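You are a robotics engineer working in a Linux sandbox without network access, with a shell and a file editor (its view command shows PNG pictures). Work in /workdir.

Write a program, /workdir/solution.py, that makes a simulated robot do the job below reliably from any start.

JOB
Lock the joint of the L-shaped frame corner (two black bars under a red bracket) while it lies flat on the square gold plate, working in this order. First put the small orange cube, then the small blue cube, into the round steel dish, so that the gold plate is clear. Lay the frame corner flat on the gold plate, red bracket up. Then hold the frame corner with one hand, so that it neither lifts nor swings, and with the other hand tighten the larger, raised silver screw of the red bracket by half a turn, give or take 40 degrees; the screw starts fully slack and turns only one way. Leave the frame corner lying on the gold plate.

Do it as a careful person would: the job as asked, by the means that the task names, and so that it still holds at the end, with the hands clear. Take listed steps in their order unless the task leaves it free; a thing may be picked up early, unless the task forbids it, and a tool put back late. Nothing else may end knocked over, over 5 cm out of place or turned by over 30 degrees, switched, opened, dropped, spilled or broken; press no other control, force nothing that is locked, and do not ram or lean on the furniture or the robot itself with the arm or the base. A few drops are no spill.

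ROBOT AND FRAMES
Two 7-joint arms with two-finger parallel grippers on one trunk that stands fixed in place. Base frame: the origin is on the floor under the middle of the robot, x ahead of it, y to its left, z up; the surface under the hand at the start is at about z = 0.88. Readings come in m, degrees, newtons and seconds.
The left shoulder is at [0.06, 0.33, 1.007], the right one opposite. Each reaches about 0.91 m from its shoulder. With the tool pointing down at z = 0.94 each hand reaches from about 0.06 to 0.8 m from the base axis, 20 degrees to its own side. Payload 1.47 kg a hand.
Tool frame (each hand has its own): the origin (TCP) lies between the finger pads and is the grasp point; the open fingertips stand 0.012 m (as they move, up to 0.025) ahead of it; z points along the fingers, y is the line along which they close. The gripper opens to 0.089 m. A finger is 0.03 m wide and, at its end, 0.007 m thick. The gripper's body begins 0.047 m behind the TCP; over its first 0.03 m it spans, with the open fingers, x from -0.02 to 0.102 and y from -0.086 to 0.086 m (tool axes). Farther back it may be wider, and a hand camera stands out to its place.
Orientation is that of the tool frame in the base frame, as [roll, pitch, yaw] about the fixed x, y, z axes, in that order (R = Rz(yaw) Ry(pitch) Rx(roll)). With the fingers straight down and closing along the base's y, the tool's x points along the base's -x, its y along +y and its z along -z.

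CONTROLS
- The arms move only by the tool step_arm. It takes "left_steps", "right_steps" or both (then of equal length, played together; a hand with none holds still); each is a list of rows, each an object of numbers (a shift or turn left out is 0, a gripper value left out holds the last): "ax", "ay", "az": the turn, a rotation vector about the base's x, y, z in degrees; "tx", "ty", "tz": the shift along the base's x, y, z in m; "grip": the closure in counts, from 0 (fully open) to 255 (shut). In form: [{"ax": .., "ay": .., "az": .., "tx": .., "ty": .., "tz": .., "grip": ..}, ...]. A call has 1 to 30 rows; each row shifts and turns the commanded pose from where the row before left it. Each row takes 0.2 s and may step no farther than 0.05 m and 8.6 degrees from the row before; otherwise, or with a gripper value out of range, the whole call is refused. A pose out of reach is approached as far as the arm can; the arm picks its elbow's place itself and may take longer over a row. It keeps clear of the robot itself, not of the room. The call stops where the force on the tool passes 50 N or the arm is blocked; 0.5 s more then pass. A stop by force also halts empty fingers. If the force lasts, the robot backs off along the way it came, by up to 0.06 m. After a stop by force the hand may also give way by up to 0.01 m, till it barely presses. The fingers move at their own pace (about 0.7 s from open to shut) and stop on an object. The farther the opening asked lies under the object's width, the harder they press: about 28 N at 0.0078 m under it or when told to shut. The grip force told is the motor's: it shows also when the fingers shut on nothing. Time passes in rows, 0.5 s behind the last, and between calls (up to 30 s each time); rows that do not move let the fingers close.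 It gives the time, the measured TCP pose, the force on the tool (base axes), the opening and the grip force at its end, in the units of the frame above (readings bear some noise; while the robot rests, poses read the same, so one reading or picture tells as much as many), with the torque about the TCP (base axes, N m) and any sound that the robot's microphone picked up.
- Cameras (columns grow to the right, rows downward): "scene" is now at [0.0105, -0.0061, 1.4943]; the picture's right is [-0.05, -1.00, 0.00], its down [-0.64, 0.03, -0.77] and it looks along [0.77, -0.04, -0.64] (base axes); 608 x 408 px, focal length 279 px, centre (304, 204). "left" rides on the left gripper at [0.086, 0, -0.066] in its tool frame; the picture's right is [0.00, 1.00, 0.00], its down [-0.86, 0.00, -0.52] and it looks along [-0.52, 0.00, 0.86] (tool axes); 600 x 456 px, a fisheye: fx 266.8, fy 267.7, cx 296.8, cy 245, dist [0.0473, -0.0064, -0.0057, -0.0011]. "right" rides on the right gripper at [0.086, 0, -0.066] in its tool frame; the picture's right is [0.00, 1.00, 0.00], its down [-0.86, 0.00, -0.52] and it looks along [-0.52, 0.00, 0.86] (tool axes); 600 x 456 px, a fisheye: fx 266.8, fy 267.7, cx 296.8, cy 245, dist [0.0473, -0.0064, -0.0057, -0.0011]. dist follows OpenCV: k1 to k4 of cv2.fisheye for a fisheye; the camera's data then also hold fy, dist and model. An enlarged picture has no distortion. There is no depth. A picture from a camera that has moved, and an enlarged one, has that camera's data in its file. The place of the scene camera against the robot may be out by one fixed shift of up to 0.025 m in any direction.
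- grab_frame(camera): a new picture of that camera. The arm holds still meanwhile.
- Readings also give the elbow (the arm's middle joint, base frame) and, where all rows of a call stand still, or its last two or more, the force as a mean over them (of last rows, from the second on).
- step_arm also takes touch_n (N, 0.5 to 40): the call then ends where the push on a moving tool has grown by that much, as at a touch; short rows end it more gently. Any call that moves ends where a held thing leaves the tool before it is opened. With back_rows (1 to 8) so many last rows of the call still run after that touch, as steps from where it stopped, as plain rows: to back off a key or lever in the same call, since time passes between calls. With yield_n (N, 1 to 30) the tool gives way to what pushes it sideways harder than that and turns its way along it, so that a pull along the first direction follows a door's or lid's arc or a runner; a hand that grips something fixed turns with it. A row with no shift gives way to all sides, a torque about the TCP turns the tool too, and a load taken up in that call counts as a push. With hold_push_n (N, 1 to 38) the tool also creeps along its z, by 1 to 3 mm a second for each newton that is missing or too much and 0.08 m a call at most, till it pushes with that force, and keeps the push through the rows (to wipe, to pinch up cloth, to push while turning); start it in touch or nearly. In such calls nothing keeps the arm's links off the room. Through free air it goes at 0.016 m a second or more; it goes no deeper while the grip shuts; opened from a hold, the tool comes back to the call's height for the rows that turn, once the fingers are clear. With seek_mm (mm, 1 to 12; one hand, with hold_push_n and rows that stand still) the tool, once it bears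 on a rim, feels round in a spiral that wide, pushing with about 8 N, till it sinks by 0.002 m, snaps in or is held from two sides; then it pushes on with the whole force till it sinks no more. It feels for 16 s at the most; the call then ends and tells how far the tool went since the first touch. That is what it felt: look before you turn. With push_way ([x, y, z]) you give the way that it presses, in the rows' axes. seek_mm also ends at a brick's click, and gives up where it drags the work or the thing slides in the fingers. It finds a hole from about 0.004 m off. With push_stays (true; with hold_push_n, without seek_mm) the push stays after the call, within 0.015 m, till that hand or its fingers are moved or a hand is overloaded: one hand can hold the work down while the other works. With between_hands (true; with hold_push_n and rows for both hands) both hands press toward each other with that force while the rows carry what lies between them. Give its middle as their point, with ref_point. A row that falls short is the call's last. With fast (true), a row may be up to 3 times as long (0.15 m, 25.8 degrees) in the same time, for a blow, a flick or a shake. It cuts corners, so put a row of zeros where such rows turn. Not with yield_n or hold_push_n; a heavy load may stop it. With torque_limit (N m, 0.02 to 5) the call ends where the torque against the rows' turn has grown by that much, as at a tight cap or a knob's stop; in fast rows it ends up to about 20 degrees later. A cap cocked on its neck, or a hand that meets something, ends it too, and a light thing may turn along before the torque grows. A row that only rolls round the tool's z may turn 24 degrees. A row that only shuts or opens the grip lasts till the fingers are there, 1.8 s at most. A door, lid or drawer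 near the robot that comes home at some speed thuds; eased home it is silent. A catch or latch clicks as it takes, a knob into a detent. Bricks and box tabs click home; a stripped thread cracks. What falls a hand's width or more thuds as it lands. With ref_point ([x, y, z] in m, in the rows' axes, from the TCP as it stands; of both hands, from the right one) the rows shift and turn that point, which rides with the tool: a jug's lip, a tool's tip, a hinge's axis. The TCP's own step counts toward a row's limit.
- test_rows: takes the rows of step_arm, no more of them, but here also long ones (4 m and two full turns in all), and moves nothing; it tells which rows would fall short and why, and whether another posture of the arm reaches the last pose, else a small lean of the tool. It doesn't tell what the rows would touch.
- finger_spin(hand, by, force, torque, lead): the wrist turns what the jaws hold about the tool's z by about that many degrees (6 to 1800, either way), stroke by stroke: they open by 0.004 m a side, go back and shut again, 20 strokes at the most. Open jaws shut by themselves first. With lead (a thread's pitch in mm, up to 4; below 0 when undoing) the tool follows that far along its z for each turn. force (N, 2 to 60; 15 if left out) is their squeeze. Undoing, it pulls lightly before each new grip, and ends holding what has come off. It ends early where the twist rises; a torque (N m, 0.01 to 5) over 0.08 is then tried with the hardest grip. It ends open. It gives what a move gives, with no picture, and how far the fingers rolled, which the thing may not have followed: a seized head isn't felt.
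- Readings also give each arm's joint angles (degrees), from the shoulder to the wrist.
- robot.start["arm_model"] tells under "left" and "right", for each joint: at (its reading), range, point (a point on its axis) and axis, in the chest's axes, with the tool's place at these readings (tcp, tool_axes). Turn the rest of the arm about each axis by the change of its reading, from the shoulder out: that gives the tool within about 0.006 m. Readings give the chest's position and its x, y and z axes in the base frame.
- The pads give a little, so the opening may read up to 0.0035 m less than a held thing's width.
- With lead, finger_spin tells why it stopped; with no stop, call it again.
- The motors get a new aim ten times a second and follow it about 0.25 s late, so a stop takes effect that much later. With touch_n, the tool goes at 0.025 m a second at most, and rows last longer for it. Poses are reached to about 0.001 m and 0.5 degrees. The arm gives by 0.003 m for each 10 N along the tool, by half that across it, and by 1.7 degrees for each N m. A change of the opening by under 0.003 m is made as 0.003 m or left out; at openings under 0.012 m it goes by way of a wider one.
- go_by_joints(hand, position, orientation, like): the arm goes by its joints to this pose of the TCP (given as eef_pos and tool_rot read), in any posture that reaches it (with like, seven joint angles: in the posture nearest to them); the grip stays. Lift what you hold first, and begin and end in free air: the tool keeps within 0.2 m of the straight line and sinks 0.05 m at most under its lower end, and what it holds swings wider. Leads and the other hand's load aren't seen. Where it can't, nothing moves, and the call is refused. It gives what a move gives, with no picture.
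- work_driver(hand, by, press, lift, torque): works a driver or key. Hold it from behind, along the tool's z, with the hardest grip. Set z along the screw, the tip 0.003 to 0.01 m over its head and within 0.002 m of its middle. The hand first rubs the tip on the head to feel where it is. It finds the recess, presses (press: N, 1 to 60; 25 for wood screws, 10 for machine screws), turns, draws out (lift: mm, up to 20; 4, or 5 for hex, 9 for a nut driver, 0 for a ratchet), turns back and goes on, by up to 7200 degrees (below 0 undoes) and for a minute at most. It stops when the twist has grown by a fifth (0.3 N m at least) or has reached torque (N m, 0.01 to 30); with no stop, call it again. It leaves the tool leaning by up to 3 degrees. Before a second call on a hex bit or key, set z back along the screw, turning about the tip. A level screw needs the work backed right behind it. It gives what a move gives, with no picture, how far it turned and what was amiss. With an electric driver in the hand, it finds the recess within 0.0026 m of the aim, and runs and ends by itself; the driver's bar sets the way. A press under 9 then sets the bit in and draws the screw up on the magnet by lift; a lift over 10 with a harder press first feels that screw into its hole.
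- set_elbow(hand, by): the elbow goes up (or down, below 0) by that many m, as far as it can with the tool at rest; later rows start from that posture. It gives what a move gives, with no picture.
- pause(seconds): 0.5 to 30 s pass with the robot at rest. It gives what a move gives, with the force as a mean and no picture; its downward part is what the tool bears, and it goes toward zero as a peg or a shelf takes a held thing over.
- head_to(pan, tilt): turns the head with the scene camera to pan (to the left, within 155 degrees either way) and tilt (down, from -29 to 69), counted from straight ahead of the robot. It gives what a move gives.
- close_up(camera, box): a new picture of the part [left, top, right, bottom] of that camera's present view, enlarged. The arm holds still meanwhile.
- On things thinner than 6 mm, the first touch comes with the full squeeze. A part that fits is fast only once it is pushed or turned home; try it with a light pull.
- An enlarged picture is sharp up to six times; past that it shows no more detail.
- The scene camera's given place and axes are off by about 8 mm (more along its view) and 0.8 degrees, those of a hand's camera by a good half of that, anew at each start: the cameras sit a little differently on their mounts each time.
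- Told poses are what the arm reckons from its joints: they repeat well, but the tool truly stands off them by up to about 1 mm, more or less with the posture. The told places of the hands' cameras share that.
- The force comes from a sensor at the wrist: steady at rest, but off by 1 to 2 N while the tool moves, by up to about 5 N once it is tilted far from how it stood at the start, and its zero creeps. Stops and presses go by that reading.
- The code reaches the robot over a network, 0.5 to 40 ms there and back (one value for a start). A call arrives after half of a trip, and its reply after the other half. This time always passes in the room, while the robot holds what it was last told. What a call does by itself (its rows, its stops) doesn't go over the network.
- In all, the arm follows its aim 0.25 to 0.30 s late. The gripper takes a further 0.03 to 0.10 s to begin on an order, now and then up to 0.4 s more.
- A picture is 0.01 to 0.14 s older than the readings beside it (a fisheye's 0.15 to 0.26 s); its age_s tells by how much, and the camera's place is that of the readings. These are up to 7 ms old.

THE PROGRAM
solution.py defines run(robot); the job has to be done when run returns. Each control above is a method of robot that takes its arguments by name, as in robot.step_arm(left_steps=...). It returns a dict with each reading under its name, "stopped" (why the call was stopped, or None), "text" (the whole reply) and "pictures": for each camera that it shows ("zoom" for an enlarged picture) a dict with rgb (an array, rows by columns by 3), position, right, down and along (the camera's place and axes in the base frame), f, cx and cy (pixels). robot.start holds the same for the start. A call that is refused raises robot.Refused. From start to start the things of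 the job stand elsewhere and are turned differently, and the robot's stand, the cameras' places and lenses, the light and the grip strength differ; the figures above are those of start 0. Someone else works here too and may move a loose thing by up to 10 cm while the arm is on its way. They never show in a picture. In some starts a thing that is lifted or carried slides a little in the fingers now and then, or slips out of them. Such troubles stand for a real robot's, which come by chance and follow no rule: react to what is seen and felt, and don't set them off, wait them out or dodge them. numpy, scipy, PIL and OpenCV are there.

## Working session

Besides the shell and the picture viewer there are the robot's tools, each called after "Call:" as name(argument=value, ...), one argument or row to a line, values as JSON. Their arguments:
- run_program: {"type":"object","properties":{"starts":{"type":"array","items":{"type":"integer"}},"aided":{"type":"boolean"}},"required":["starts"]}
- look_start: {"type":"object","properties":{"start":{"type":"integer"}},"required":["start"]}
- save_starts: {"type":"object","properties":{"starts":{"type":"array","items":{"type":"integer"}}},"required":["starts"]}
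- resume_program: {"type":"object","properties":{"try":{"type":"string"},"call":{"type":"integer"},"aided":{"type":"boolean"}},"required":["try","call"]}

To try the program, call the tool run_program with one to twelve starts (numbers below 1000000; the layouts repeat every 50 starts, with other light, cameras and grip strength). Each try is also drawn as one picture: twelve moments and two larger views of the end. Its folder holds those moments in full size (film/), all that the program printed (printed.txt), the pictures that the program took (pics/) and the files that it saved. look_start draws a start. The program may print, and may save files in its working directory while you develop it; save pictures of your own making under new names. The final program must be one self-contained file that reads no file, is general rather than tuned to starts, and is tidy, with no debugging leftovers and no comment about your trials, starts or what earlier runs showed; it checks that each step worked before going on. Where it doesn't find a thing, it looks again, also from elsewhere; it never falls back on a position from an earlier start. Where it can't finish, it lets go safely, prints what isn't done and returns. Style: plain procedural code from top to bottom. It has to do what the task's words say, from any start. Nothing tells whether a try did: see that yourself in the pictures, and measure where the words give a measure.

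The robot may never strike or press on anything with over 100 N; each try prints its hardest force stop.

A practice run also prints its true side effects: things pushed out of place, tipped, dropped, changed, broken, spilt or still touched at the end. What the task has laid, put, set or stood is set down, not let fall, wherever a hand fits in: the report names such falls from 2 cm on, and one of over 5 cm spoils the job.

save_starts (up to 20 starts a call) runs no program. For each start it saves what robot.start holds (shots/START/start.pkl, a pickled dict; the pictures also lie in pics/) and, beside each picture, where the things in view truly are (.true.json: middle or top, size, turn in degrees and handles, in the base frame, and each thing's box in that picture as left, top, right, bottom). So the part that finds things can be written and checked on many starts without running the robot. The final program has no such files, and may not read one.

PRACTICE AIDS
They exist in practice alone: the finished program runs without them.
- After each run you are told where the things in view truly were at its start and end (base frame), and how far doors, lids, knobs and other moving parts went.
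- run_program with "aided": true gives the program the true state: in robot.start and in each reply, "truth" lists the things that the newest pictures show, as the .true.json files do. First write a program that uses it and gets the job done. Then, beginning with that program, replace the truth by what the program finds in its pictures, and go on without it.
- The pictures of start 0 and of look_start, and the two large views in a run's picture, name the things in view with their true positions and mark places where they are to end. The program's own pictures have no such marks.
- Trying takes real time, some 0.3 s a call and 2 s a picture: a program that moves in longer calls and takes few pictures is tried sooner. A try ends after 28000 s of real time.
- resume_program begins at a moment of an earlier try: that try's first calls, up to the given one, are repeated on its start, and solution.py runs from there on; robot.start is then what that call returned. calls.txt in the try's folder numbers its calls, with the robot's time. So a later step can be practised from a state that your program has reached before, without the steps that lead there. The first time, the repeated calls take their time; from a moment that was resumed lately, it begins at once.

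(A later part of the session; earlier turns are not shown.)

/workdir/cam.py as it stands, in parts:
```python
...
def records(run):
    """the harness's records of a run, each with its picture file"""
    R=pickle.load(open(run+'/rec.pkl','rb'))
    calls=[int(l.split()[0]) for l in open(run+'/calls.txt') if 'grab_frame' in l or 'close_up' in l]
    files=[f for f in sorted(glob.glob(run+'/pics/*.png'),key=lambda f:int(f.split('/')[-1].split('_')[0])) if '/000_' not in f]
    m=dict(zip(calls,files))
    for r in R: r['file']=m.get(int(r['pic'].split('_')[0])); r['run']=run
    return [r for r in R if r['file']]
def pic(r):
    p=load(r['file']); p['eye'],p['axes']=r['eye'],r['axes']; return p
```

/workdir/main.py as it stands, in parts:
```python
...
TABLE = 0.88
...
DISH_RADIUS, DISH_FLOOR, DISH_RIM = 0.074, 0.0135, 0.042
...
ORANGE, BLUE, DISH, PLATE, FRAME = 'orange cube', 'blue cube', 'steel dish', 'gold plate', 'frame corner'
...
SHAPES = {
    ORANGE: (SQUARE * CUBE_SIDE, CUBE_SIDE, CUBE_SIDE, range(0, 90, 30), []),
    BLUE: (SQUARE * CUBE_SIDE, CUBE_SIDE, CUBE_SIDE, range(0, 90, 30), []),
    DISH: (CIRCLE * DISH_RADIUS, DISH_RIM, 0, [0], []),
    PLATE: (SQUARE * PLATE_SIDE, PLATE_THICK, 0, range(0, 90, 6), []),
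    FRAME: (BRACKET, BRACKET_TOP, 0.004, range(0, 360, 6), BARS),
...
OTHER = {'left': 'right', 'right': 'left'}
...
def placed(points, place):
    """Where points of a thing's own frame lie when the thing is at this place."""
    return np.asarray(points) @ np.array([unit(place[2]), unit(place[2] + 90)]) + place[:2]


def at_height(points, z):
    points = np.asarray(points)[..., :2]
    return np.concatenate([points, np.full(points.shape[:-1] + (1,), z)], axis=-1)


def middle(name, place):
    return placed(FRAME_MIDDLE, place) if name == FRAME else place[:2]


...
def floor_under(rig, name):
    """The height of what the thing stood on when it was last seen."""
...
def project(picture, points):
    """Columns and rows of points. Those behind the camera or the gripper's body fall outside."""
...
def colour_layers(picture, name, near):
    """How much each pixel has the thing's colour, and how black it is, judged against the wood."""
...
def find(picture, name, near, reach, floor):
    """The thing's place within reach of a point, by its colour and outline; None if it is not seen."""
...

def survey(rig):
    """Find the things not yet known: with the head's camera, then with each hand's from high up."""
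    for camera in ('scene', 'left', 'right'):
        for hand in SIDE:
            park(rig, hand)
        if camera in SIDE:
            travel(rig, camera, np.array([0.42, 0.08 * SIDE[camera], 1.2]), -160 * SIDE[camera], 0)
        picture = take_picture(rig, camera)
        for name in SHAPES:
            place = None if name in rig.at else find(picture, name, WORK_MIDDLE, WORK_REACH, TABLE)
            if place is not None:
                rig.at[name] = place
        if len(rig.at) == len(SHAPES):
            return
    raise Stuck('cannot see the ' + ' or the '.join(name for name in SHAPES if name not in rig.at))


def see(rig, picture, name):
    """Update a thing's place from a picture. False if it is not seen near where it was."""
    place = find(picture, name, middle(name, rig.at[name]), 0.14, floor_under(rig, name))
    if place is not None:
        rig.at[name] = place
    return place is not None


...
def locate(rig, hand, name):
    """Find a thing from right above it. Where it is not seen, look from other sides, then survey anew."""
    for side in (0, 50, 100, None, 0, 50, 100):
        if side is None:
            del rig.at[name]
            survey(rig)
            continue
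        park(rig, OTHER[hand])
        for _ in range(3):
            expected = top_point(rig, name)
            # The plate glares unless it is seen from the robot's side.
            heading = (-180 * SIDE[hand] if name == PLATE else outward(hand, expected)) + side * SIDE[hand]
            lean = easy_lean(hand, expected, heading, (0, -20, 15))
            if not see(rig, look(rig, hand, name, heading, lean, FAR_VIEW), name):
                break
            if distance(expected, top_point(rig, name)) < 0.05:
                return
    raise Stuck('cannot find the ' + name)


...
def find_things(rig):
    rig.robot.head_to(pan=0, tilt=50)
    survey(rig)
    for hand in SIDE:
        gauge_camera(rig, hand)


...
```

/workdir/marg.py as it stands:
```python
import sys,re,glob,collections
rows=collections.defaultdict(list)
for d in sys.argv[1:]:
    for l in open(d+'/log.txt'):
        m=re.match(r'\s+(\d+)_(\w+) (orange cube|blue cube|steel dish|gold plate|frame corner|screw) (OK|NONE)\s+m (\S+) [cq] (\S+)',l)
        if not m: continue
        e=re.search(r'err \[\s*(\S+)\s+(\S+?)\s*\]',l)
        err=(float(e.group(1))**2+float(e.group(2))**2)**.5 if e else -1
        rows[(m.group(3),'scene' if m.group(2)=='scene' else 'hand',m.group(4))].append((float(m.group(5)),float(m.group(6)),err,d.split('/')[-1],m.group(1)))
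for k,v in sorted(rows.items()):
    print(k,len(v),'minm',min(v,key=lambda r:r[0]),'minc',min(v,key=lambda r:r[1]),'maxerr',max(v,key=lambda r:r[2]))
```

View /tmp/m.png

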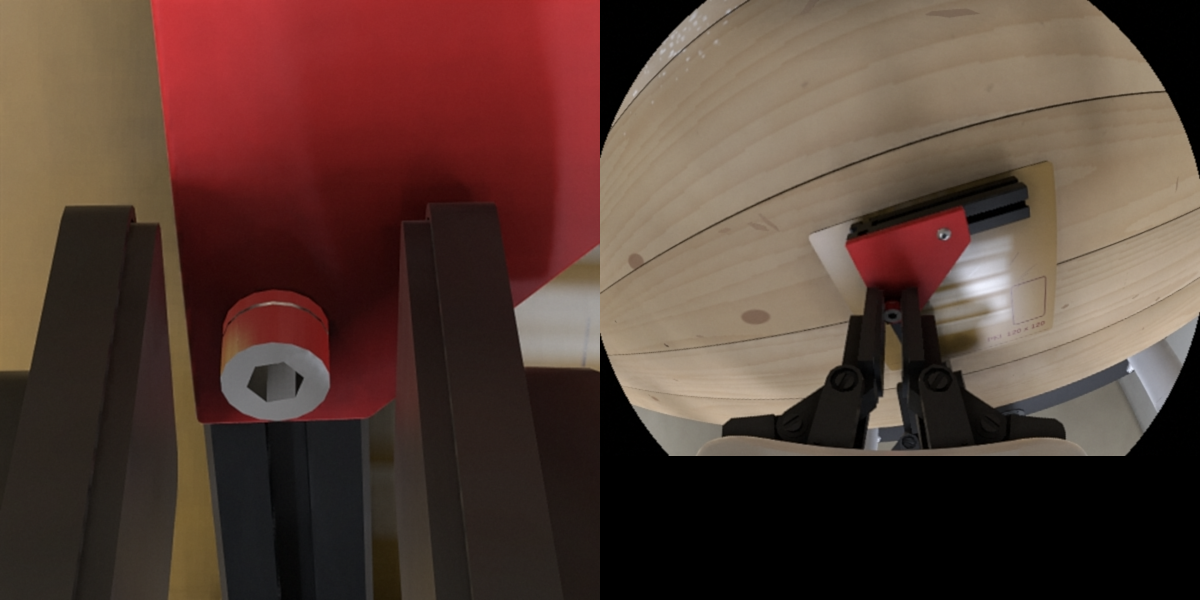

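```bash
cd /workdir && ls runs/039_start56/pics | grep png | tr '\n' ' '; rm /tmp/m.png
```

```text
000_left.png 000_right.png 000_scene.png 007_scene.png 011_left.png 014_left.png 018_left.png 022_left.png 025_left.png 030_right.png 034_right.png 038_right.png 042_right.png 045_right.png 050_left.png 054_left.png 057_left.png 070_left.png 074_left.png 077_left.png 081_left.png 089_left.png 098_left.png 101_left.png 105_left.png 108_left.png 112_left.png 120_left.png 129_left.png 132_left.png 136_left.png 139_left.png 142_left.png 152_left.png 156_left.png 159_left.png 162_left.png 179_left.png 183_left.png 186_left.png 198_zoom.png 201_zoom.png 204_zoom.png 210_zoom.png 216_zoom.png 222_zoom.png 229_zoom.png 235_zoom.png 241_zoom.png 248_zoom.png 254_zoom.png 264_left.png 267_left.png 270_left.png 273_left.png 277_left.png 280_left.png 
```

```bash
cd /workdir && python3 -c "
from PIL import Image
ims=[Image.open('runs/039_start56/pics/%s_left.png'%n) for n in ('156','159')]
m=Image.new('RGB',(1200,456))
for k,i in enumerate(ims): m.paste(i,(600*k,0))
m.save('/tmp/m.png')
"
```

```text
(no output)
```

View /tmp/m.png

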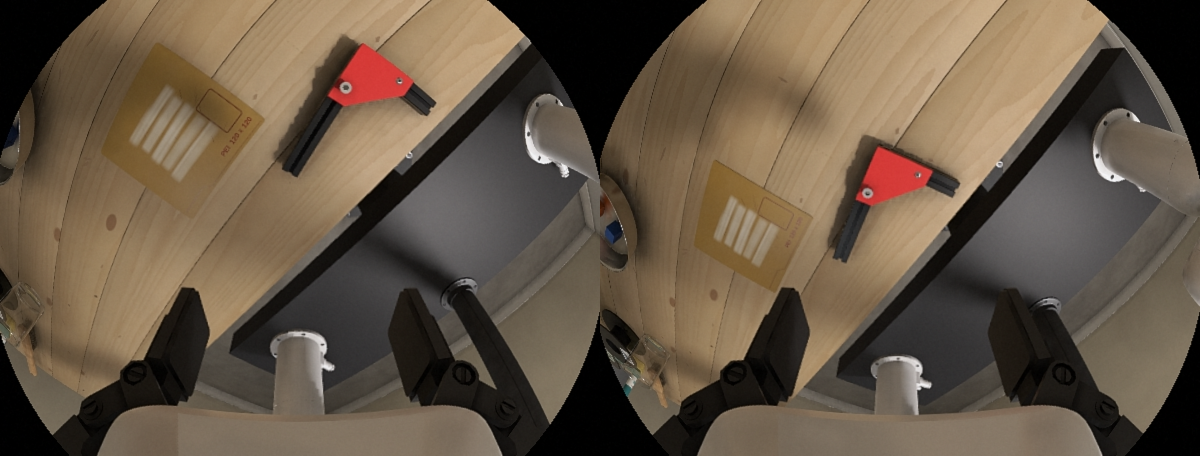

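```bash
cd /workdir && python3 - <<'EOF'
s=open('main.py').read()
def rep(a,b):
    global s
    assert s.count(a)==1,(s.count(a),a)
    s=s.replace(a,b)
rep("place = find(picture, name, middle(name, rig.at[name]), 0.14, floor_under(rig, name))","place = find(picture, name, rig.at[name], 0.15, floor_under(rig, name))")
rep('''def survey(rig):
    """Find the things not yet known: with the head's camera, then with each hand's from high up."""
    for camera in ('scene', 'left', 'right'):''','''def survey(rig, cameras):
    """Find the things not yet known, with one camera after the other from high up."""
    for camera in cameras:''')
rep("""            del rig.at[name]
            survey(rig)
""","""            del rig.at[name]
            survey(rig, (hand, OTHER[hand], 'scene'))
""")
rep("""tilt=50)
    survey(rig)
""","""tilt=50)
    survey(rig, ('scene', 'left', 'right'))
""")
open('main.py','w').write(s)
EOF
cat > exp4.py <<'EOF'

def _run(robot):
    rig = SimpleNamespace(robot=robot, now=dict(robot.start), at={}, mount={}, hexagon=None, swept=0, turned=0)
    rig.robot.head_to(pan=0, tilt=50)
    for c in ('left','right','scene'):
        rig.at={}
        try: survey(rig,(c,))
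        except Stuck as e: print('Stopped',c,e)
    for name in (PLATE,DISH,FRAME,BLUE):
        if name in rig.at: locate(rig,'left' if name!=FRAME else 'right',name)
    print('Done')
EOF
cat main.py harness.py exp4.py > solution.py
```

```text
(no output)
```

Call:
run_program(
  starts=[100,101,102,103,104,105,106,107,112,113,116,117],
  aided=true,
)

```text
start 100: the program ran to its end; ended at 67 s after 27 calls; force stops 0; side effects: none; picture: runs/040_start100/film.png
truly, at the start (base frame, m): orange test cube middle [0.47, 0.02, 0.891], turned -90.0 degrees; steel parts dish middle [0.653, -0.011, 0.901], turned 167.0 degrees; blue test cube middle [0.43, 0.08, 0.891], turned -90.0 degrees; frame corner middle [0.441, -0.29, 0.889], turned 124.0 degrees; gold build plate top [0.45, 0.05, 0.881], turned -90.0 degrees; frame corner screw middle [0.479, -0.291, 0.902], turned to 0.0 degrees (shut 0.0, open 1440.0); gold build plate middle [0.45, 0.05, 0.881], turned -90.0 degrees; spares case latch middle [0.606, -0.28, 0.965], slid to 0.0 (shut 0.0, open 0.026); spares case lid middle [0.666, -0.323, 0.977], turned to -0.0 degrees (shut 0.0, open 96.0); spares case middle [0.664, -0.321, 0.924], turned -125.0 degrees
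truly, at the end (base frame, m): orange test cube middle [0.47, 0.02, 0.891], turned -90.0 degrees; steel parts dish middle [0.653, -0.011, 0.901], turned 167.0 degrees; blue test cube middle [0.43, 0.08, 0.891], turned -90.0 degrees; frame corner middle [0.441, -0.29, 0.889], turned 124.0 degrees; gold build plate top [0.45, 0.05, 0.881], turned -90.0 degrees; frame corner screw middle [0.479, -0.291, 0.902], turned to 0.0 degrees (shut 0.0, open 1440.0); gold build plate middle [0.45, 0.05, 0.881], turned -90.0 degrees; spares case latch middle [0.606, -0.28, 0.965], slid to 0.0 (shut 0.0, open 0.026); glass wash jar middle [0.59, 0.47, 0.925], turned -90.0 degrees; white test cube middle [0.788, -0.01, 0.89], turned -65.0 degrees; spares case lid middle [0.666, -0.323, 0.977], turned to -0.0 degrees (shut 0.0, open 96.0)
truly, parts that move: frame corner screw turns from 0 (shut) to 1440 (open) degrees: 0 at the start, 0 to 0 on the way, 0 at the end; spares case latch slides from 0 (shut) to 26 (open) mm: 0 at the start, 0 to 0 on the way, 0 at the end; spares case lid turns from 0 (shut) to 96 (open) degrees: -0 at the start, -0 to -0 on the way, -0 at the end; filament dryer dial turns from 0 (shut) to 180 (open) degrees: 0 at the start, 0 to 0 on the way, 0 at the end; printer door turns from 0 (shut) to 100 (open) degrees: 57.1 at the start, 57.1 to 57.1 on the way, 57.1 at the end
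Done

start 101: the program ran to its end; ended at 68 s after 27 calls; force stops 0; side effects: none; picture: runs/040_start101/film.png
truly, at the start (base frame, m): orange test cube middle [0.47, -0.03, 0.891], turned -90.0 degrees; steel parts dish middle [0.621, -0.079, 0.901], turned -27.0 degrees; blue test cube middle [0.43, 0.03, 0.891], turned -90.0 degrees; frame corner middle [0.356, -0.202, 0.889], turned -155.0 degrees; gold build plate top [0.45, 0.0, 0.881], turned -90.0 degrees; frame corner screw middle [0.363, -0.165, 0.902], turned to 0.0 degrees (shut 0.0, open 1440.0); gold build plate middle [0.45, 0.0, 0.881], turned -90.0 degrees; spares case latch middle [0.606, -0.33, 0.965], slid to 0.0 (shut 0.0, open 0.026)
truly, at the end (base frame, m): orange test cube middle [0.47, -0.03, 0.891], turned -90.0 degrees; steel parts dish middle [0.621, -0.079, 0.901], turned -27.0 degrees; blue test cube middle [0.43, 0.03, 0.891], turned -90.0 degrees; frame corner middle [0.356, -0.202, 0.889], turned -155.0 degrees; gold build plate top [0.45, 0.0, 0.881], turned -90.0 degrees; frame corner screw middle [0.363, -0.165, 0.902], turned to 0.0 degrees (shut 0.0, open 1440.0); gold build plate middle [0.45, 0.0, 0.881], turned -90.0 degrees; spares case latch middle [0.606, -0.33, 0.965], slid to 0.0 (shut 0.0, open 0.026); white test cube middle [0.788, -0.06, 0.89], turned -65.0 degrees; spares case lid middle [0.666, -0.373, 0.977], turned to -0.0 degrees (shut 0.0, open 96.0); glass wash jar middle [0.59, 0.42, 0.925], turned -90.0 degrees
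truly, parts that move: frame corner screw turns from 0 (shut) to 1440 (open) degrees: 0 at the start, 0 to 0 on the way, 0 at the end; spares case latch slides from 0 (shut) to 26 (open) mm: 0 at the start, 0 to 0 on the way, 0 at the end; spares case lid turns from 0 (shut) to 96 (open) degrees: -0 at the start, -0 to -0 on the way, -0 at the end; filament dryer dial turns from 0 (shut) to 180 (open) degrees: 0 at the start, 0 to 0 on the way, 0 at the end
Done

start 102: the program ran to its end; ended at 67 s after 27 calls; force stops 0; side effects: none; picture: runs/040_start102/film.png
truly, at the start (base frame, m): orange test cube middle [0.42, -0.03, 0.891], turned -90.0 degrees; steel parts dish middle [0.569, -0.026, 0.901], turned -100.0 degrees; blue test cube middle [0.38, 0.03, 0.891], turned -90.0 degrees; frame corner middle [0.28, -0.145, 0.889], turned 26.0 degrees; gold build plate top [0.4, 0.0, 0.881], turned -90.0 degrees; frame corner screw middle [0.274, -0.183, 0.902], turned to -0.0 degrees (shut 0.0, open 1440.0); gold build plate middle [0.4, 0.0, 0.881], turned -90.0 degrees; spares case latch middle [0.556, -0.33, 0.965], slid to 0.0 (shut 0.0, open 0.026); spares case lid middle [0.616, -0.373, 0.977], turned to -0.0 degrees (shut 0.0, open 96.0); spares case middle [0.614, -0.371, 0.924], turned -125.0 degrees; glass wash jar middle [0.54, 0.42, 0.925], turned -90.0 degrees
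truly, at the end (base frame, m): orange test cube middle [0.42, -0.03, 0.891], turned -90.0 degrees; steel parts dish middle [0.569, -0.026, 0.901], turned -100.0 degrees; blue test cube middle [0.38, 0.03, 0.891], turned -90.0 degrees; frame corner middle [0.28, -0.145, 0.889], turned 26.0 degrees; gold build plate top [0.4, 0.0, 0.881], turned -90.0 degrees; frame corner screw middle [0.274, -0.183, 0.902], turned to -0.0 degrees (shut 0.0, open 1440.0); gold build plate middle [0.4, 0.0, 0.881], turned -90.0 degrees; spares case latch middle [0.556, -0.33, 0.965], slid to 0.0 (shut 0.0, open 0.026); spares case lid middle [0.616, -0.373, 0.977], turned to -0.0 degrees (shut 0.0, open 96.0); white test cube middle [0.738, -0.06, 0.89], turned -65.0 degrees; spares case middle [0.614, -0.371, 0.924], turned -125.0 degrees; glass wash jar middle [0.54, 0.42, 0.925], turned -90.0 degrees; filament dryer cord middle [0.809, 0.091, 0.891]; filament dryer dial middle [0.754, 0.28, 0.923], turned to 0.0 degrees (shut 0.0, open 180.0)
truly, parts that move: frame corner screw turns from 0 (shut) to 1440 (open) degrees: -0 at the start, -0 to -0 on the way, -0 at the end; spares case latch slides from 0 (shut) to 26 (open) mm: 0 at the start, 0 to 0 on the way, 0 at the end; spares case lid turns from 0 (shut) to 96 (open) degrees: -0 at the start, -0 to -0 on the way, -0 at the end; filament dryer dial turns from 0 (shut) to 180 (open) degrees: 0 at the start, 0 to 0 on the way, 0 at the end
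Done

start 103: the program ran to its end; ended at 68 s after 27 calls; force stops 0; side effects: none; picture: runs/040_start103/film.png
truly, at the start (base frame, m): orange test cube middle [0.52, 0.02, 0.891], turned -90.0 degrees; steel parts dish middle [0.642, -0.064, 0.901], turned 93.0 degrees; blue test cube middle [0.48, 0.08, 0.891], turned -90.0 degrees; frame corner middle [0.503, -0.205, 0.889], turned 89.0 degrees; gold build plate top [0.5, 0.05, 0.881], turned -90.0 degrees; gold build plate middle [0.5, 0.05, 0.881], turned -90.0 degrees; spares case latch middle [0.656, -0.28, 0.965], slid to 0.0 (shut 0.0, open 0.026); spares case lid middle [0.716, -0.323, 0.977], turned to -0.0 degrees (shut 0.0, open 96.0)
truly, at the end (base frame, m): orange test cube middle [0.52, 0.02, 0.891], turned -90.0 degrees; steel parts dish middle [0.642, -0.064, 0.901], turned 93.0 degrees; blue test cube middle [0.48, 0.08, 0.891], turned -90.0 degrees; frame corner middle [0.503, -0.205, 0.889], turned 89.0 degrees; gold build plate top [0.5, 0.05, 0.881], turned -90.0 degrees; frame corner screw middle [0.533, -0.228, 0.902], turned to 0.0 degrees (shut 0.0, open 1440.0); gold build plate middle [0.5, 0.05, 0.881], turned -90.0 degrees; white test cube middle [0.838, -0.01, 0.89], turned -65.0 degrees; spares case latch middle [0.656, -0.28, 0.965], slid to 0.0 (shut 0.0, open 0.026); glass wash jar middle [0.64, 0.47, 0.925], turned -90.0 degrees
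truly, parts that move: spares case latch slides from 0 (shut) to 26 (open) mm: 0 at the start, 0 to 0 on the way, 0 at the end; spares case lid turns from 0 (shut) to 96 (open) degrees: -0 at the start, -0 to -0 on the way, -0 at the end; frame corner screw turns from 0 (shut) to 1440 (open) degrees: 0 at the start, 0 to 0 on the way, 0 at the end; filament dryer dial turns from 0 (shut) to 180 (open) degrees: 0 at the start, 0 to 0 on the way, 0 at the end; printer door turns from 0 (shut) to 100 (open) degrees: 57.1 at the start, 57.1 to 57.1 on the way, 57.1 at the end
Done

start 104: the program ran to its end; ended at 66 s after 27 calls; force stops 0; side effects: none; picture: runs/040_start104/film.png
truly, at the start (base frame, m): orange test cube middle [0.47, -0.03, 0.891], turned -90.0 degrees; steel parts dish middle [0.631, -0.03, 0.901], turned 136.0 degrees; blue test cube middle [0.43, 0.03, 0.891], turned -90.0 degrees; frame corner middle [0.428, -0.234, 0.889], turned 21.0 degrees; gold build plate top [0.45, 0.0, 0.881], turned -90.0 degrees; frame corner screw middle [0.418, -0.271, 0.902], turned to -0.0 degrees (shut 0.0, open 1440.0); gold build plate middle [0.45, 0.0, 0.881], turned -90.0 degrees; spares case latch middle [0.606, -0.33, 0.965], slid to 0.0 (shut 0.0, open 0.026); spares case lid middle [0.666, -0.373, 0.977], turned to -0.0 degrees (shut 0.0, open 96.0)
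truly, at the end (base frame, m): orange test cube middle [0.47, -0.03, 0.891], turned -90.0 degrees; steel parts dish middle [0.631, -0.03, 0.901], turned 136.0 degrees; blue test cube middle [0.43, 0.03, 0.891], turned -90.0 degrees; frame corner middle [0.428, -0.234, 0.889], turned 21.0 degrees; gold build plate top [0.45, 0.0, 0.881], turned -90.0 degrees; frame corner screw middle [0.418, -0.271, 0.902], turned to -0.0 degrees (shut 0.0, open 1440.0); gold build plate middle [0.45, 0.0, 0.881], turned -90.0 degrees; spares case latch middle [0.606, -0.33, 0.965], slid to 0.0 (shut 0.0, open 0.026); white test cube middle [0.788, -0.06, 0.89], turned -65.0 degrees; spares case lid middle [0.666, -0.373, 0.977], turned to -0.0 degrees (shut 0.0, open 96.0); glass wash jar middle [0.59, 0.42, 0.925], turned -90.0 degrees
truly, parts that move: frame corner screw turns from 0 (shut) to 1440 (open) degrees: -0 at the start, -0 to -0 on the way, -0 at the end; spares case latch slides from 0 (shut) to 26 (open) mm: 0 at the start, 0 to 0 on the way, 0 at the end; spares case lid turns from 0 (shut) to 96 (open) degrees: -0 at the start, -0 to -0 on the way, -0 at the end; filament dryer dial turns from 0 (shut) to 180 (open) degrees: 0 at the start, 0 to 0 on the way, 0 at the end
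Done

start 105: the program ran to its end; ended at 66 s after 27 calls; force stops 0; side effects: none; picture: runs/040_start105/film.png
truly, at the start (base frame, m): orange test cube middle [0.47, 0.02, 0.891], turned -90.0 degrees; steel parts dish middle [0.659, -0.057, 0.901], turned 158.0 degrees; blue test cube middle [0.43, 0.08, 0.891], turned -90.0 degrees; frame corner middle [0.38, -0.299, 0.889], turned -169.0 degrees; gold build plate top [0.45, 0.05, 0.881], turned -90.0 degrees; frame corner screw middle [0.396, -0.264, 0.902], turned to -0.0 degrees (shut 0.0, open 1440.0); gold build plate middle [0.45, 0.05, 0.881], turned -90.0 degrees; spares case latch middle [0.606, -0.28, 0.965], slid to 0.0 (shut 0.0, open 0.026); spares case lid middle [0.666, -0.323, 0.977], turned to -0.0 degrees (shut 0.0, open 96.0)
truly, at the end (base frame, m): orange test cube middle [0.47, 0.02, 0.891], turned -90.0 degrees; steel parts dish middle [0.659, -0.057, 0.901], turned 158.0 degrees; blue test cube middle [0.43, 0.08, 0.891], turned -90.0 degrees; frame corner middle [0.38, -0.299, 0.889], turned -169.0 degrees; gold build plate top [0.45, 0.05, 0.881], turned -90.0 degrees; frame corner screw middle [0.396, -0.264, 0.902], turned to -0.0 degrees (shut 0.0, open 1440.0); gold build plate middle [0.45, 0.05, 0.881], turned -90.0 degrees; spares case latch middle [0.606, -0.28, 0.965], slid to 0.0 (shut 0.0, open 0.026); spares case lid middle [0.666, -0.323, 0.977], turned to -0.0 degrees (shut 0.0, open 96.0); glass wash jar middle [0.59, 0.47, 0.925], turned -90.0 degrees; white test cube middle [0.788, -0.01, 0.89], turned -65.0 degrees
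truly, parts that move: frame corner screw turns from 0 (shut) to 1440 (open) degrees: -0 at the start, -0 to -0 on the way, -0 at the end; spares case latch slides from 0 (shut) to 26 (open) mm: 0 at the start, 0 to 0 on the way, 0 at the end; spares case lid turns from 0 (shut) to 96 (open) degrees: -0 at the start, -0 to -0 on the way, -0 at the end
Done

start 106: the program ran to its end; ended at 68 s after 27 calls; force stops 0; side effects: none; picture: runs/040_start106/film.png
truly, at the start (base frame, m): orange test cube middle [0.47, 0.02, 0.891], turned -90.0 degrees; steel parts dish middle [0.668, 0.151, 0.901], turned 46.0 degrees; blue test cube middle [0.43, 0.08, 0.891], turned -90.0 degrees; frame corner middle [0.323, 0.035, 0.889], turned 99.0 degrees; gold build plate top [0.45, 0.05, 0.881], turned -90.0 degrees; frame corner screw middle [0.357, 0.018, 0.902], turned to 0.0 degrees (shut 0.0, open 1440.0); gold build plate middle [0.45, 0.05, 0.881], turned -90.0 degrees; spares case latch middle [0.606, -0.28, 0.965], slid to 0.0 (shut 0.0, open 0.026); spares case lid middle [0.666, -0.323, 0.977], turned to -0.0 degrees (shut 0.0, open 96.0)
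truly, at the end (base frame, m): orange test cube middle [0.47, 0.02, 0.891], turned -90.0 degrees; steel parts dish middle [0.668, 0.151, 0.901], turned 46.0 degrees; blue test cube middle [0.43, 0.08, 0.891], turned -90.0 degrees; frame corner middle [0.323, 0.035, 0.889], turned 99.0 degrees; gold build plate top [0.45, 0.05, 0.881], turned -90.0 degrees; frame corner screw middle [0.357, 0.018, 0.902], turned to 0.0 degrees (shut 0.0, open 1440.0); gold build plate middle [0.45, 0.05, 0.881], turned -90.0 degrees; spares case latch middle [0.606, -0.28, 0.965], slid to 0.0 (shut 0.0, open 0.026); spares case lid middle [0.666, -0.323, 0.977], turned to -0.0 degrees (shut 0.0, open 96.0); white test cube middle [0.788, -0.01, 0.89], turned -65.0 degrees; glass wash jar middle [0.59, 0.47, 0.925], turned -90.0 degrees
truly, parts that move: frame corner screw turns from 0 (shut) to 1440 (open) degrees: 0 at the start, 0 to 0 on the way, 0 at the end; spares case latch slides from 0 (shut) to 26 (open) mm: 0 at the start, 0 to 0 on the way, 0 at the end; spares case lid turns from 0 (shut) to 96 (open) degrees: -0 at the start, -0 to -0 on the way, -0 at the end; filament dryer dial turns from 0 (shut) to 180 (open) degrees: 0 at the start, 0 to 0 on the way, 0 at the end; filament dryer lid turns from 0 (shut) to 105 (open) degrees: -0 at the start, -0 to -0 on the way, -0 at the end
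Done

start 107: the program ran to its end; ended at 69 s after 27 calls; force stops 0; side effects: none; picture: runs/040_start107/film.png
truly, at the start (base frame, m): orange test cube middle [0.52, 0.02, 0.891], turned -90.0 degrees; steel parts dish middle [0.723, 0.02, 0.901], turned -174.0 degrees; blue test cube middle [0.48, 0.08, 0.891], turned -90.0 degrees; frame corner middle [0.527, -0.115, 0.889], turned 24.0 degrees; gold build plate top [0.5, 0.05, 0.881], turned -90.0 degrees; gold build plate middle [0.5, 0.05, 0.881], turned -90.0 degrees; spares case latch middle [0.656, -0.28, 0.965], slid to 0.0 (shut 0.0, open 0.026)
truly, at the end (base frame, m): orange test cube middle [0.52, 0.02, 0.891], turned -90.0 degrees; steel parts dish middle [0.723, 0.02, 0.901], turned -174.0 degrees; blue test cube middle [0.48, 0.08, 0.891], turned -90.0 degrees; frame corner middle [0.527, -0.115, 0.889], turned 24.0 degrees; gold build plate top [0.5, 0.05, 0.881], turned -90.0 degrees; frame corner screw middle [0.52, -0.152, 0.902], turned to 0.0 degrees (shut 0.0, open 1440.0); gold build plate middle [0.5, 0.05, 0.881], turned -90.0 degrees; glass wash jar middle [0.64, 0.47, 0.925], turned -90.0 degrees; spares case latch middle [0.656, -0.28, 0.965], slid to 0.0 (shut 0.0, open 0.026)
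truly, parts that move: spares case latch slides from 0 (shut) to 26 (open) mm: 0 at the start, 0 to 0 on the way, 0 at the end; frame corner screw turns from 0 (shut) to 1440 (open) degrees: 0 at the start, 0 to 0 on the way, 0 at the end; spares case lid turns from 0 (shut) to 96 (open) degrees: -0 at the start, -0 to -0 on the way, -0 at the end; filament dryer dial turns from 0 (shut) to 180 (open) degrees: 0 at the start, 0 to 0 on the way, 0 at the end
Done

start 112: the program ran to its end; ended at 69 s after 27 calls; force stops 0; side effects: none; picture: runs/040_start112/film.png
truly, at the start (base frame, m): orange test cube middle [0.52, 0.02, 0.891], turned -90.0 degrees; steel parts dish middle [0.699, 0.069, 0.901], turned 159.0 degrees; blue test cube middle [0.48, 0.08, 0.891], turned -90.0 degrees; frame corner middle [0.492, -0.117, 0.889], turned -20.0 degrees; gold build plate top [0.5, 0.05, 0.881], turned -90.0 degrees; gold build plate middle [0.5, 0.05, 0.881], turned -90.0 degrees; spares case latch middle [0.656, -0.28, 0.965], slid to 0.0 (shut 0.0, open 0.026); spares case lid middle [0.716, -0.323, 0.977], turned to -0.0 degrees (shut 0.0, open 96.0)
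truly, at the end (base frame, m): orange test cube middle [0.52, 0.02, 0.891], turned -90.0 degrees; steel parts dish middle [0.699, 0.069, 0.901], turned 159.0 degrees; blue test cube middle [0.48, 0.08, 0.891], turned -90.0 degrees; frame corner middle [0.492, -0.117, 0.889], turned -20.0 degrees; gold build plate top [0.5, 0.05, 0.881], turned -90.0 degrees; frame corner screw middle [0.46, -0.138, 0.902], turned to 0.0 degrees (shut 0.0, open 1440.0); gold build plate middle [0.5, 0.05, 0.881], turned -90.0 degrees; glass wash jar middle [0.64, 0.47, 0.925], turned -90.0 degrees; white test cube middle [0.838, -0.01, 0.89], turned -65.0 degrees; spares case latch middle [0.656, -0.28, 0.965], slid to 0.0 (shut 0.0, open 0.026)
truly, parts that move: spares case latch slides from 0 (shut) to 26 (open) mm: 0 at the start, 0 to 0 on the way, 0 at the end; spares case lid turns from 0 (shut) to 96 (open) degrees: -0 at the start, -0 to -0 on the way, -0 at the end; frame corner screw turns from 0 (shut) to 1440 (open) degrees: 0 at the start, 0 to 0 on the way, 0 at the end; filament dryer dial turns from 0 (shut) to 180 (open) degrees: 0 at the start, 0 to 0 on the way, 0 at the end
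Done

start 113: the program ran to its end; ended at 69 s after 27 calls; force stops 0; side effects: none; picture: runs/040_start113/film.png
truly, at the start (base frame, m): orange test cube middle [0.52, -0.03, 0.891], turned -90.0 degrees; steel parts dish middle [0.659, -0.069, 0.901], turned 102.0 degrees; blue test cube middle [0.48, 0.03, 0.891], turned -90.0 degrees; frame corner middle [0.373, -0.086, 0.889], turned -83.0 degrees; gold build plate top [0.5, 0.0, 0.881], turned -90.0 degrees; frame corner screw middle [0.339, -0.068, 0.902], turned to 0.0 degrees (shut 0.0, open 1440.0); gold build plate middle [0.5, 0.0, 0.881], turned -90.0 degrees; spares case latch middle [0.656, -0.33, 0.965], slid to 0.0 (shut 0.0, open 0.026)
truly, at the end (base frame, m): orange test cube middle [0.52, -0.03, 0.891], turned -90.0 degrees; steel parts dish middle [0.659, -0.069, 0.901], turned 102.0 degrees; blue test cube middle [0.48, 0.03, 0.891], turned -90.0 degrees; frame corner middle [0.373, -0.086, 0.889], turned -83.0 degrees; gold build plate top [0.5, 0.0, 0.881], turned -90.0 degrees; frame corner screw middle [0.339, -0.068, 0.902], turned to 0.0 degrees (shut 0.0, open 1440.0); gold build plate middle [0.5, 0.0, 0.881], turned -90.0 degrees; white test cube middle [0.838, -0.06, 0.89], turned -65.0 degrees; spares case latch middle [0.656, -0.33, 0.965], slid to 0.0 (shut 0.0, open 0.026); glass wash jar middle [0.64, 0.42, 0.925], turned -90.0 degrees
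truly, parts that move: frame corner screw turns from 0 (shut) to 1440 (open) degrees: 0 at the start, 0 to 0 on the way, 0 at the end; spares case latch slides from 0 (shut) to 26 (open) mm: 0 at the start, 0 to 0 on the way, 0 at the end; spares case lid turns from 0 (shut) to 96 (open) degrees: -0 at the start, -0 to -0 on the way, -0 at the end; filament dryer dial turns from 0 (shut) to 180 (open) degrees: 0 at the start, 0 to 0 on the way, 0 at the end
Done

start 116: the program ran to its end; ended at 64 s after 27 calls; force stops 0; side effects: none; picture: runs/040_start116/film.png
truly, at the start (base frame, m): orange test cube middle [0.42, 0.02, 0.891], turned -90.0 degrees; steel parts dish middle [0.54, -0.062, 0.901], turned 91.0 degrees; blue test cube middle [0.38, 0.08, 0.891], turned -90.0 degrees; frame corner middle [0.343, -0.247, 0.889], turned 34.0 degrees; gold build plate top [0.4, 0.05, 0.881], turned -90.0 degrees; frame corner screw middle [0.343, -0.285, 0.902], turned to 0.0 degrees (shut 0.0, open 1440.0); spares case latch middle [0.556, -0.28, 0.965], slid to 0.0 (shut 0.0, open 0.026); gold build plate middle [0.4, 0.05, 0.881], turned -90.0 degrees; spares case lid middle [0.616, -0.323, 0.977], turned to -0.0 degrees (shut 0.0, open 96.0); spares case middle [0.614, -0.321, 0.924], turned -125.0 degrees
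truly, at the end (base frame, m): orange test cube middle [0.42, 0.02, 0.891], turned -90.0 degrees; steel parts dish middle [0.54, -0.062, 0.901], turned 91.0 degrees; blue test cube middle [0.38, 0.08, 0.891], turned -90.0 degrees; frame corner middle [0.343, -0.247, 0.889], turned 34.0 degrees; gold build plate top [0.4, 0.05, 0.881], turned -90.0 degrees; frame corner screw middle [0.343, -0.285, 0.902], turned to 0.0 degrees (shut 0.0, open 1440.0); gold build plate middle [0.4, 0.05, 0.881], turned -90.0 degrees; spares case latch middle [0.556, -0.28, 0.965], slid to 0.0 (shut 0.0, open 0.026); spares case lid middle [0.616, -0.323, 0.977], turned to -0.0 degrees (shut 0.0, open 96.0); spares case middle [0.614, -0.321, 0.924], turned -125.0 degrees; glass wash jar middle [0.54, 0.47, 0.925], turned -90.0 degrees; white test cube middle [0.738, -0.01, 0.89], turned -65.0 degrees
truly, parts that move: frame corner screw turns from 0 (shut) to 1440 (open) degrees: 0 at the start, 0 to 0 on the way, 0 at the end; spares case latch slides from 0 (shut) to 26 (open) mm: 0 at the start, 0 to 0 on the way, 0 at the end; spares case lid turns from 0 (shut) to 96 (open) degrees: -0 at the start, -0 to -0 on the way, -0 at the end; filament dryer dial turns from 0 (shut) to 180 (open) degrees: 0 at the start, 0 to 0 on the way, 0 at the end
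Done

start 117: the program ran to its end; ended at 68 s after 27 calls; force stops 0; side effects: none; picture: runs/040_start117/film.png
truly, at the start (base frame, m): orange test cube middle [0.52, 0.02, 0.891], turned -90.0 degrees; steel parts dish middle [0.674, 0.098, 0.901], turned 97.0 degrees; blue test cube middle [0.48, 0.08, 0.891], turned -90.0 degrees; frame corner middle [0.472, -0.133, 0.889], turned -177.0 degrees; gold build plate top [0.5, 0.05, 0.881], turned -90.0 degrees; gold build plate middle [0.5, 0.05, 0.881], turned -90.0 degrees; spares case latch middle [0.656, -0.28, 0.965], slid to 0.0 (shut 0.0, open 0.026)
truly, at the end (base frame, m): orange test cube middle [0.52, 0.02, 0.891], turned -90.0 degrees; steel parts dish middle [0.674, 0.098, 0.901], turned 97.0 degrees; blue test cube middle [0.48, 0.08, 0.891], turned -90.0 degrees; frame corner middle [0.472, -0.133, 0.889], turned -177.0 degrees; gold build plate top [0.5, 0.05, 0.881], turned -90.0 degrees; frame corner screw middle [0.493, -0.101, 0.902], turned to -0.0 degrees (shut 0.0, open 1440.0); gold build plate middle [0.5, 0.05, 0.881], turned -90.0 degrees; white test cube middle [0.838, -0.01, 0.89], turned -65.0 degrees; spares case latch middle [0.656, -0.28, 0.965], slid to 0.0 (shut 0.0, open 0.026); glass wash jar middle [0.64, 0.47, 0.925], turned -90.0 degrees
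truly, parts that move: spares case latch slides from 0 (shut) to 26 (open) mm: 0 at the start, 0 to 0 on the way, 0 at the end; frame corner screw turns from 0 (shut) to 1440 (open) degrees: -0 at the start, -0 to -0 on the way, -0 at the end; spares case lid turns from 0 (shut) to 96 (open) degrees: -0 at the start, -0 to -0 on the way, -0 at the end; filament dryer dial turns from 0 (shut) to 180 (open) degrees: 0 at the start, 0 to 0 on the way, 0 at the end
Done
```

```bash
cd /workdir && python3 marg.py runs/040_start* | sed 's/_start/:/g; s/\([0-9]\.[0-9][0-9]\)[0-9]*/\1/g'
```

```text
('blue cube', 'hand', 'OK') 36 minm (0.73, 0.86, 1.07, '040:107', '027') minc (0.82, 0.82, 6.30, '040:100', '010') maxerr (0.8, 0.91, 11.0, '040:102', '010')
('blue cube', 'scene', 'OK') 12 minm (0.67, 0.51, 16.34, '040:106', '013') minc (0.69, 0.5, 17.20, '040:103', '013') maxerr (0.8, 0.84, 37.23, '040:102', '013')
('frame corner', 'hand', 'OK') 36 minm (0.38, 0.39, 5.15, '040:102', '006') minc (0.38, 0.39, 5.15, '040:102', '006') maxerr (0.43, 0.41, 21.00, '040:116', '006')
('frame corner', 'scene', 'OK') 12 minm (0.66, 0.68, 15.58, '040:103', '013') minc (0.66, 0.68, 15.58, '040:103', '013') maxerr (0.79, 0.86, 32.12, '040:102', '013')
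('gold plate', 'hand', 'OK') 36 minm (0.48, 0.77, 5.11, '040:100', '010') minc (0.49, 0.76, 3.35, '040:106', '010') maxerr (0.62, 0.95, 11.57, '040:102', '010')
('gold plate', 'scene', 'OK') 12 minm (0.44, 0.68, -1, '040:107', '013') minc (0.46, 0.68, -1, '040:102', '013') maxerr (0.56, 0.93, -1, '040:100', '013')
('orange cube', 'hand', 'OK') 24 minm (0.87, 0.97, 9.85, '040:102', '010') minc (0.88, 0.96, 3.9, '040:103', '006') maxerr (0.87, 0.97, 9.85, '040:102', '010')
('orange cube', 'scene', 'OK') 12 minm (0.76, 0.79, 19.20, '040:103', '013') minc (0.76, 0.79, 19.20, '040:103', '013') maxerr (0.8, 0.89, 37.94, '040:102', '013')
('steel dish', 'hand', 'OK') 36 minm (0.52, 0.54, 5.23, '040:107', '010') minc (0.75, 0.47, 14.43, '040:112', '019') maxerr (0.75, 0.47, 14.43, '040:112', '019')
('steel dish', 'scene', 'OK') 12 minm (0.71, 0.41, 27.82, '040:107', '013') minc (0.72, 0.4, 52.30, '040:102', '013') maxerr (0.72, 0.4, 52.30, '040:102', '013')
```

```bash
cd /workdir && grep dish runs/040_start112/log.txt; ls runs/040_start112/pics | grep png | tr '\n' ' '; cat refit.py | head -40
```

```text
  006_left steel dish OK  m 0.67 c 0.49 [0.7014 0.0621] 0.7 err [ 2.4 -6.9] yaw 0.0
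  010_right steel dish OK  m 0.72 c 0.54 [0.7068 0.0703] 10.1 err [7.8 1.3] yaw 0.0
  013_scene steel dish OK  m 0.73 c 0.46 [0.7006 0.0789] 5.2 err [1.6 9.9] yaw 0.0
  019_left steel dish OK  m 0.75 c 0.47 [0.713  0.0725] 3.4 err [14.   3.5] yaw 0.0
000_left.png 000_right.png 000_scene.png 009_left.png 015_right.png 019_scene.png 023_left.png 027_left.png 032_right.png 037_left.png import sys,time
from main import *
from cam import *
import main
np.set_printoptions(precision=2,suppress=True,linewidth=200)
res={}
verbose='-v' in sys.argv
for run in [a for a in sys.argv[1:] if a[0]!='-']:
    for r in records(run):
        if r['name']=='screw': continue
        p=pic(r); t0=time.time(); out=main.find(p,r['name'],r['near'],r['reach'],r['floor']); m,c,pl=find.last
        t=r['truth']; n=r['name']
        e=(middle(n,pl)-t['centre'][:2])*1000 if t else np.array([np.nan]*2)
        ey=wrap(pl[2]-t['yaw'],360 if n==FRAME else 90) if t and n!=DISH and not t.get('tilt') else 0
        if verbose: print(r['pic'],n,'m %.2f c %.2f'%(m,c),e,'%.1f'%ey,'%.2fs'%(time.time()-t0))
        res.setdefault((n,r['pic'].endswith('scene')),[]).append((m,c,np.hypot(*e),ey,run[5:]+':'+r['pic']))
for k,v in sorted(res.items()):
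    a=np.array([x[:4] for x in v]); ok=a[:,2]<(80 if k[1] else 15)
    if ok.any(): print(k,'n',ok.sum(),'m',np.percentile(a[ok,0],[0,10,50]),'c',np.percentile(a[ok,1],[0,10,50]),'err',np.percentile(a[ok,2],[50,90,100]),'yaw',np.percentile(np.abs(a[ok,3]),[50,90,100]))
    if (~ok).any(): print('    other',[(x[4],*np.round(x[:3],2).tolist()) for x,o in zip(v,ok) if not o and x[0]>0.2][:12])
```

```bash
cd /workdir && cat cam.py; cat > dv.py <<'EOF'
import sys
from main import *
from cam import *
from PIL import Image
run,tag=sys.argv[1],sys.argv[2]
r=[r for r in records(run) if r['pic']==tag and r['name']==DISH][0]
p=pic(r)
c,b=colour_layers(p,DISH,r['near'])
out=find(p,DISH,r['near'],r['reach'],r['floor'])
im=p['rgb'].copy(); 
lay=np.repeat((c*255).astype(np.uint8)[...,None],3,-1)
for place,col in ((out,(255,0,0)),(np.r_[r['truth']['centre'][:2],0],(0,255,0))):
    cs,rs=project(p,at_height(placed(SHAPES[DISH][0],place),TABLE+DISH_RIM))
    for x,y in zip(cs,rs): cv2.circle(lay,(int(x),int(y)),1,col,-1)
Image.fromarray(np.hstack([im,lay])).save('/tmp/m.png')
EOF
python3 dv.py runs/040_start112 019_left
```

```text
import numpy as np, cv2, json
from PIL import Image
def load(f):
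    p=json.load(open(f.replace('.png','.json')))
    p={k:(np.array(v) if isinstance(v,list) else v) for k,v in p.items()}
    p['rgb']=np.array(Image.open(f).convert('RGB'))
    return p
def project(p,P):
    d=np.asarray(P,float)-p['position']
    x,y,z=d@p['right'],d@p['down'],d@p['along']
    if p.get('model')=='fisheye':
        r=np.hypot(x,y)+1e-12; t=np.arctan2(r,z); k=p['dist']
        td=t*(1+k[0]*t**2+k[1]*t**4+k[2]*t**6+k[3]*t**8)
        return np.stack([p['cx']+p['f']*td*x/r,p['cy']+p['fy']*td*y/r],-1)
    return np.stack([p['cx']+p['f']*x/z,p['cy']+p.get('fy',p['f'])*y/z],-1)
def top(p,c,z,half,res):
    n=int(2*half/res)
    g=(np.arange(n)-(n-1)/2)*res
    X,Y=np.meshgrid(c[0]-g,c[1]-g,indexing='ij')
    uv=project(p,np.stack([X,Y,np.full_like(X,z)],-1)).astype(np.float32)
    return cv2.remap(p['rgb'],uv[...,0],uv[...,1],cv2.INTER_CUBIC)
import glob,pickle
def records(run):
    """the harness's records of a run, each with its picture file"""
    R=pickle.load(open(run+'/rec.pkl','rb'))
    calls=[int(l.split()[0]) for l in open(run+'/calls.txt') if 'grab_frame' in l or 'close_up' in l]
    files=[f for f in sorted(glob.glob(run+'/pics/*.png'),key=lambda f:int(f.split('/')[-1].split('_')[0])) if '/000_' not in f]
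    m=dict(zip(calls,files))
    for r in R: r['file']=m.get(int(r['pic'].split('_')[0])); r['run']=run
    return [r for r in R if r['file']]
def pic(r):
    p=load(r['file']); p['eye'],p['axes']=r['eye'],r['axes']; return pTraceback (most recent call last):
  File "/workdir/dv.py", line 13, in <module>
    cs,rs=project(p,at_height(placed(SHAPES[DISH][0],place),TABLE+DISH_RIM))
    ^^^^^
ValueError: too many values to unpack (expected 2)
```

View /tmp/m.png

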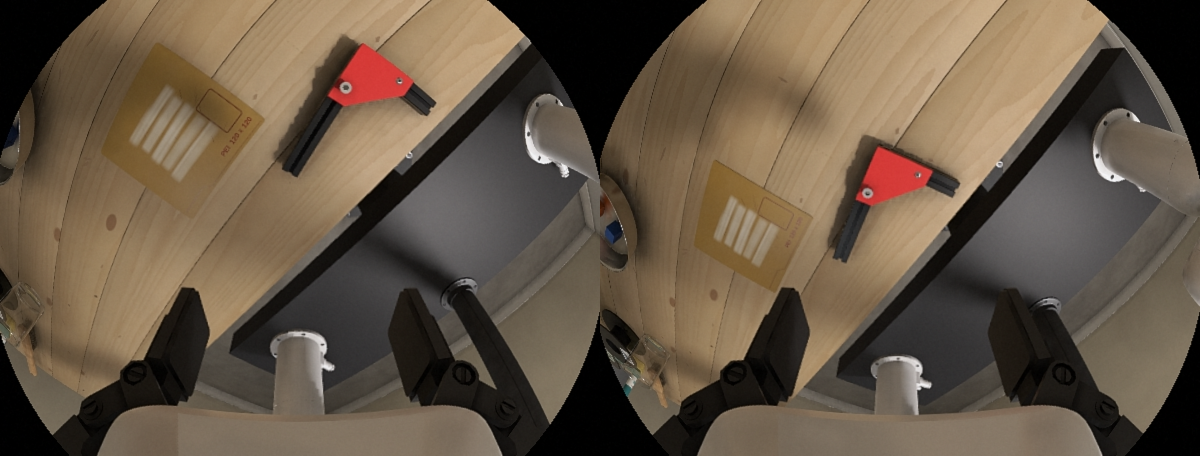

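```bash
cd /workdir && sed -i 's/^from cam import \*/from cam import records, pic/' dv.py && python3 dv.py runs/040_start112 019_left
```

```text
(no output)
```

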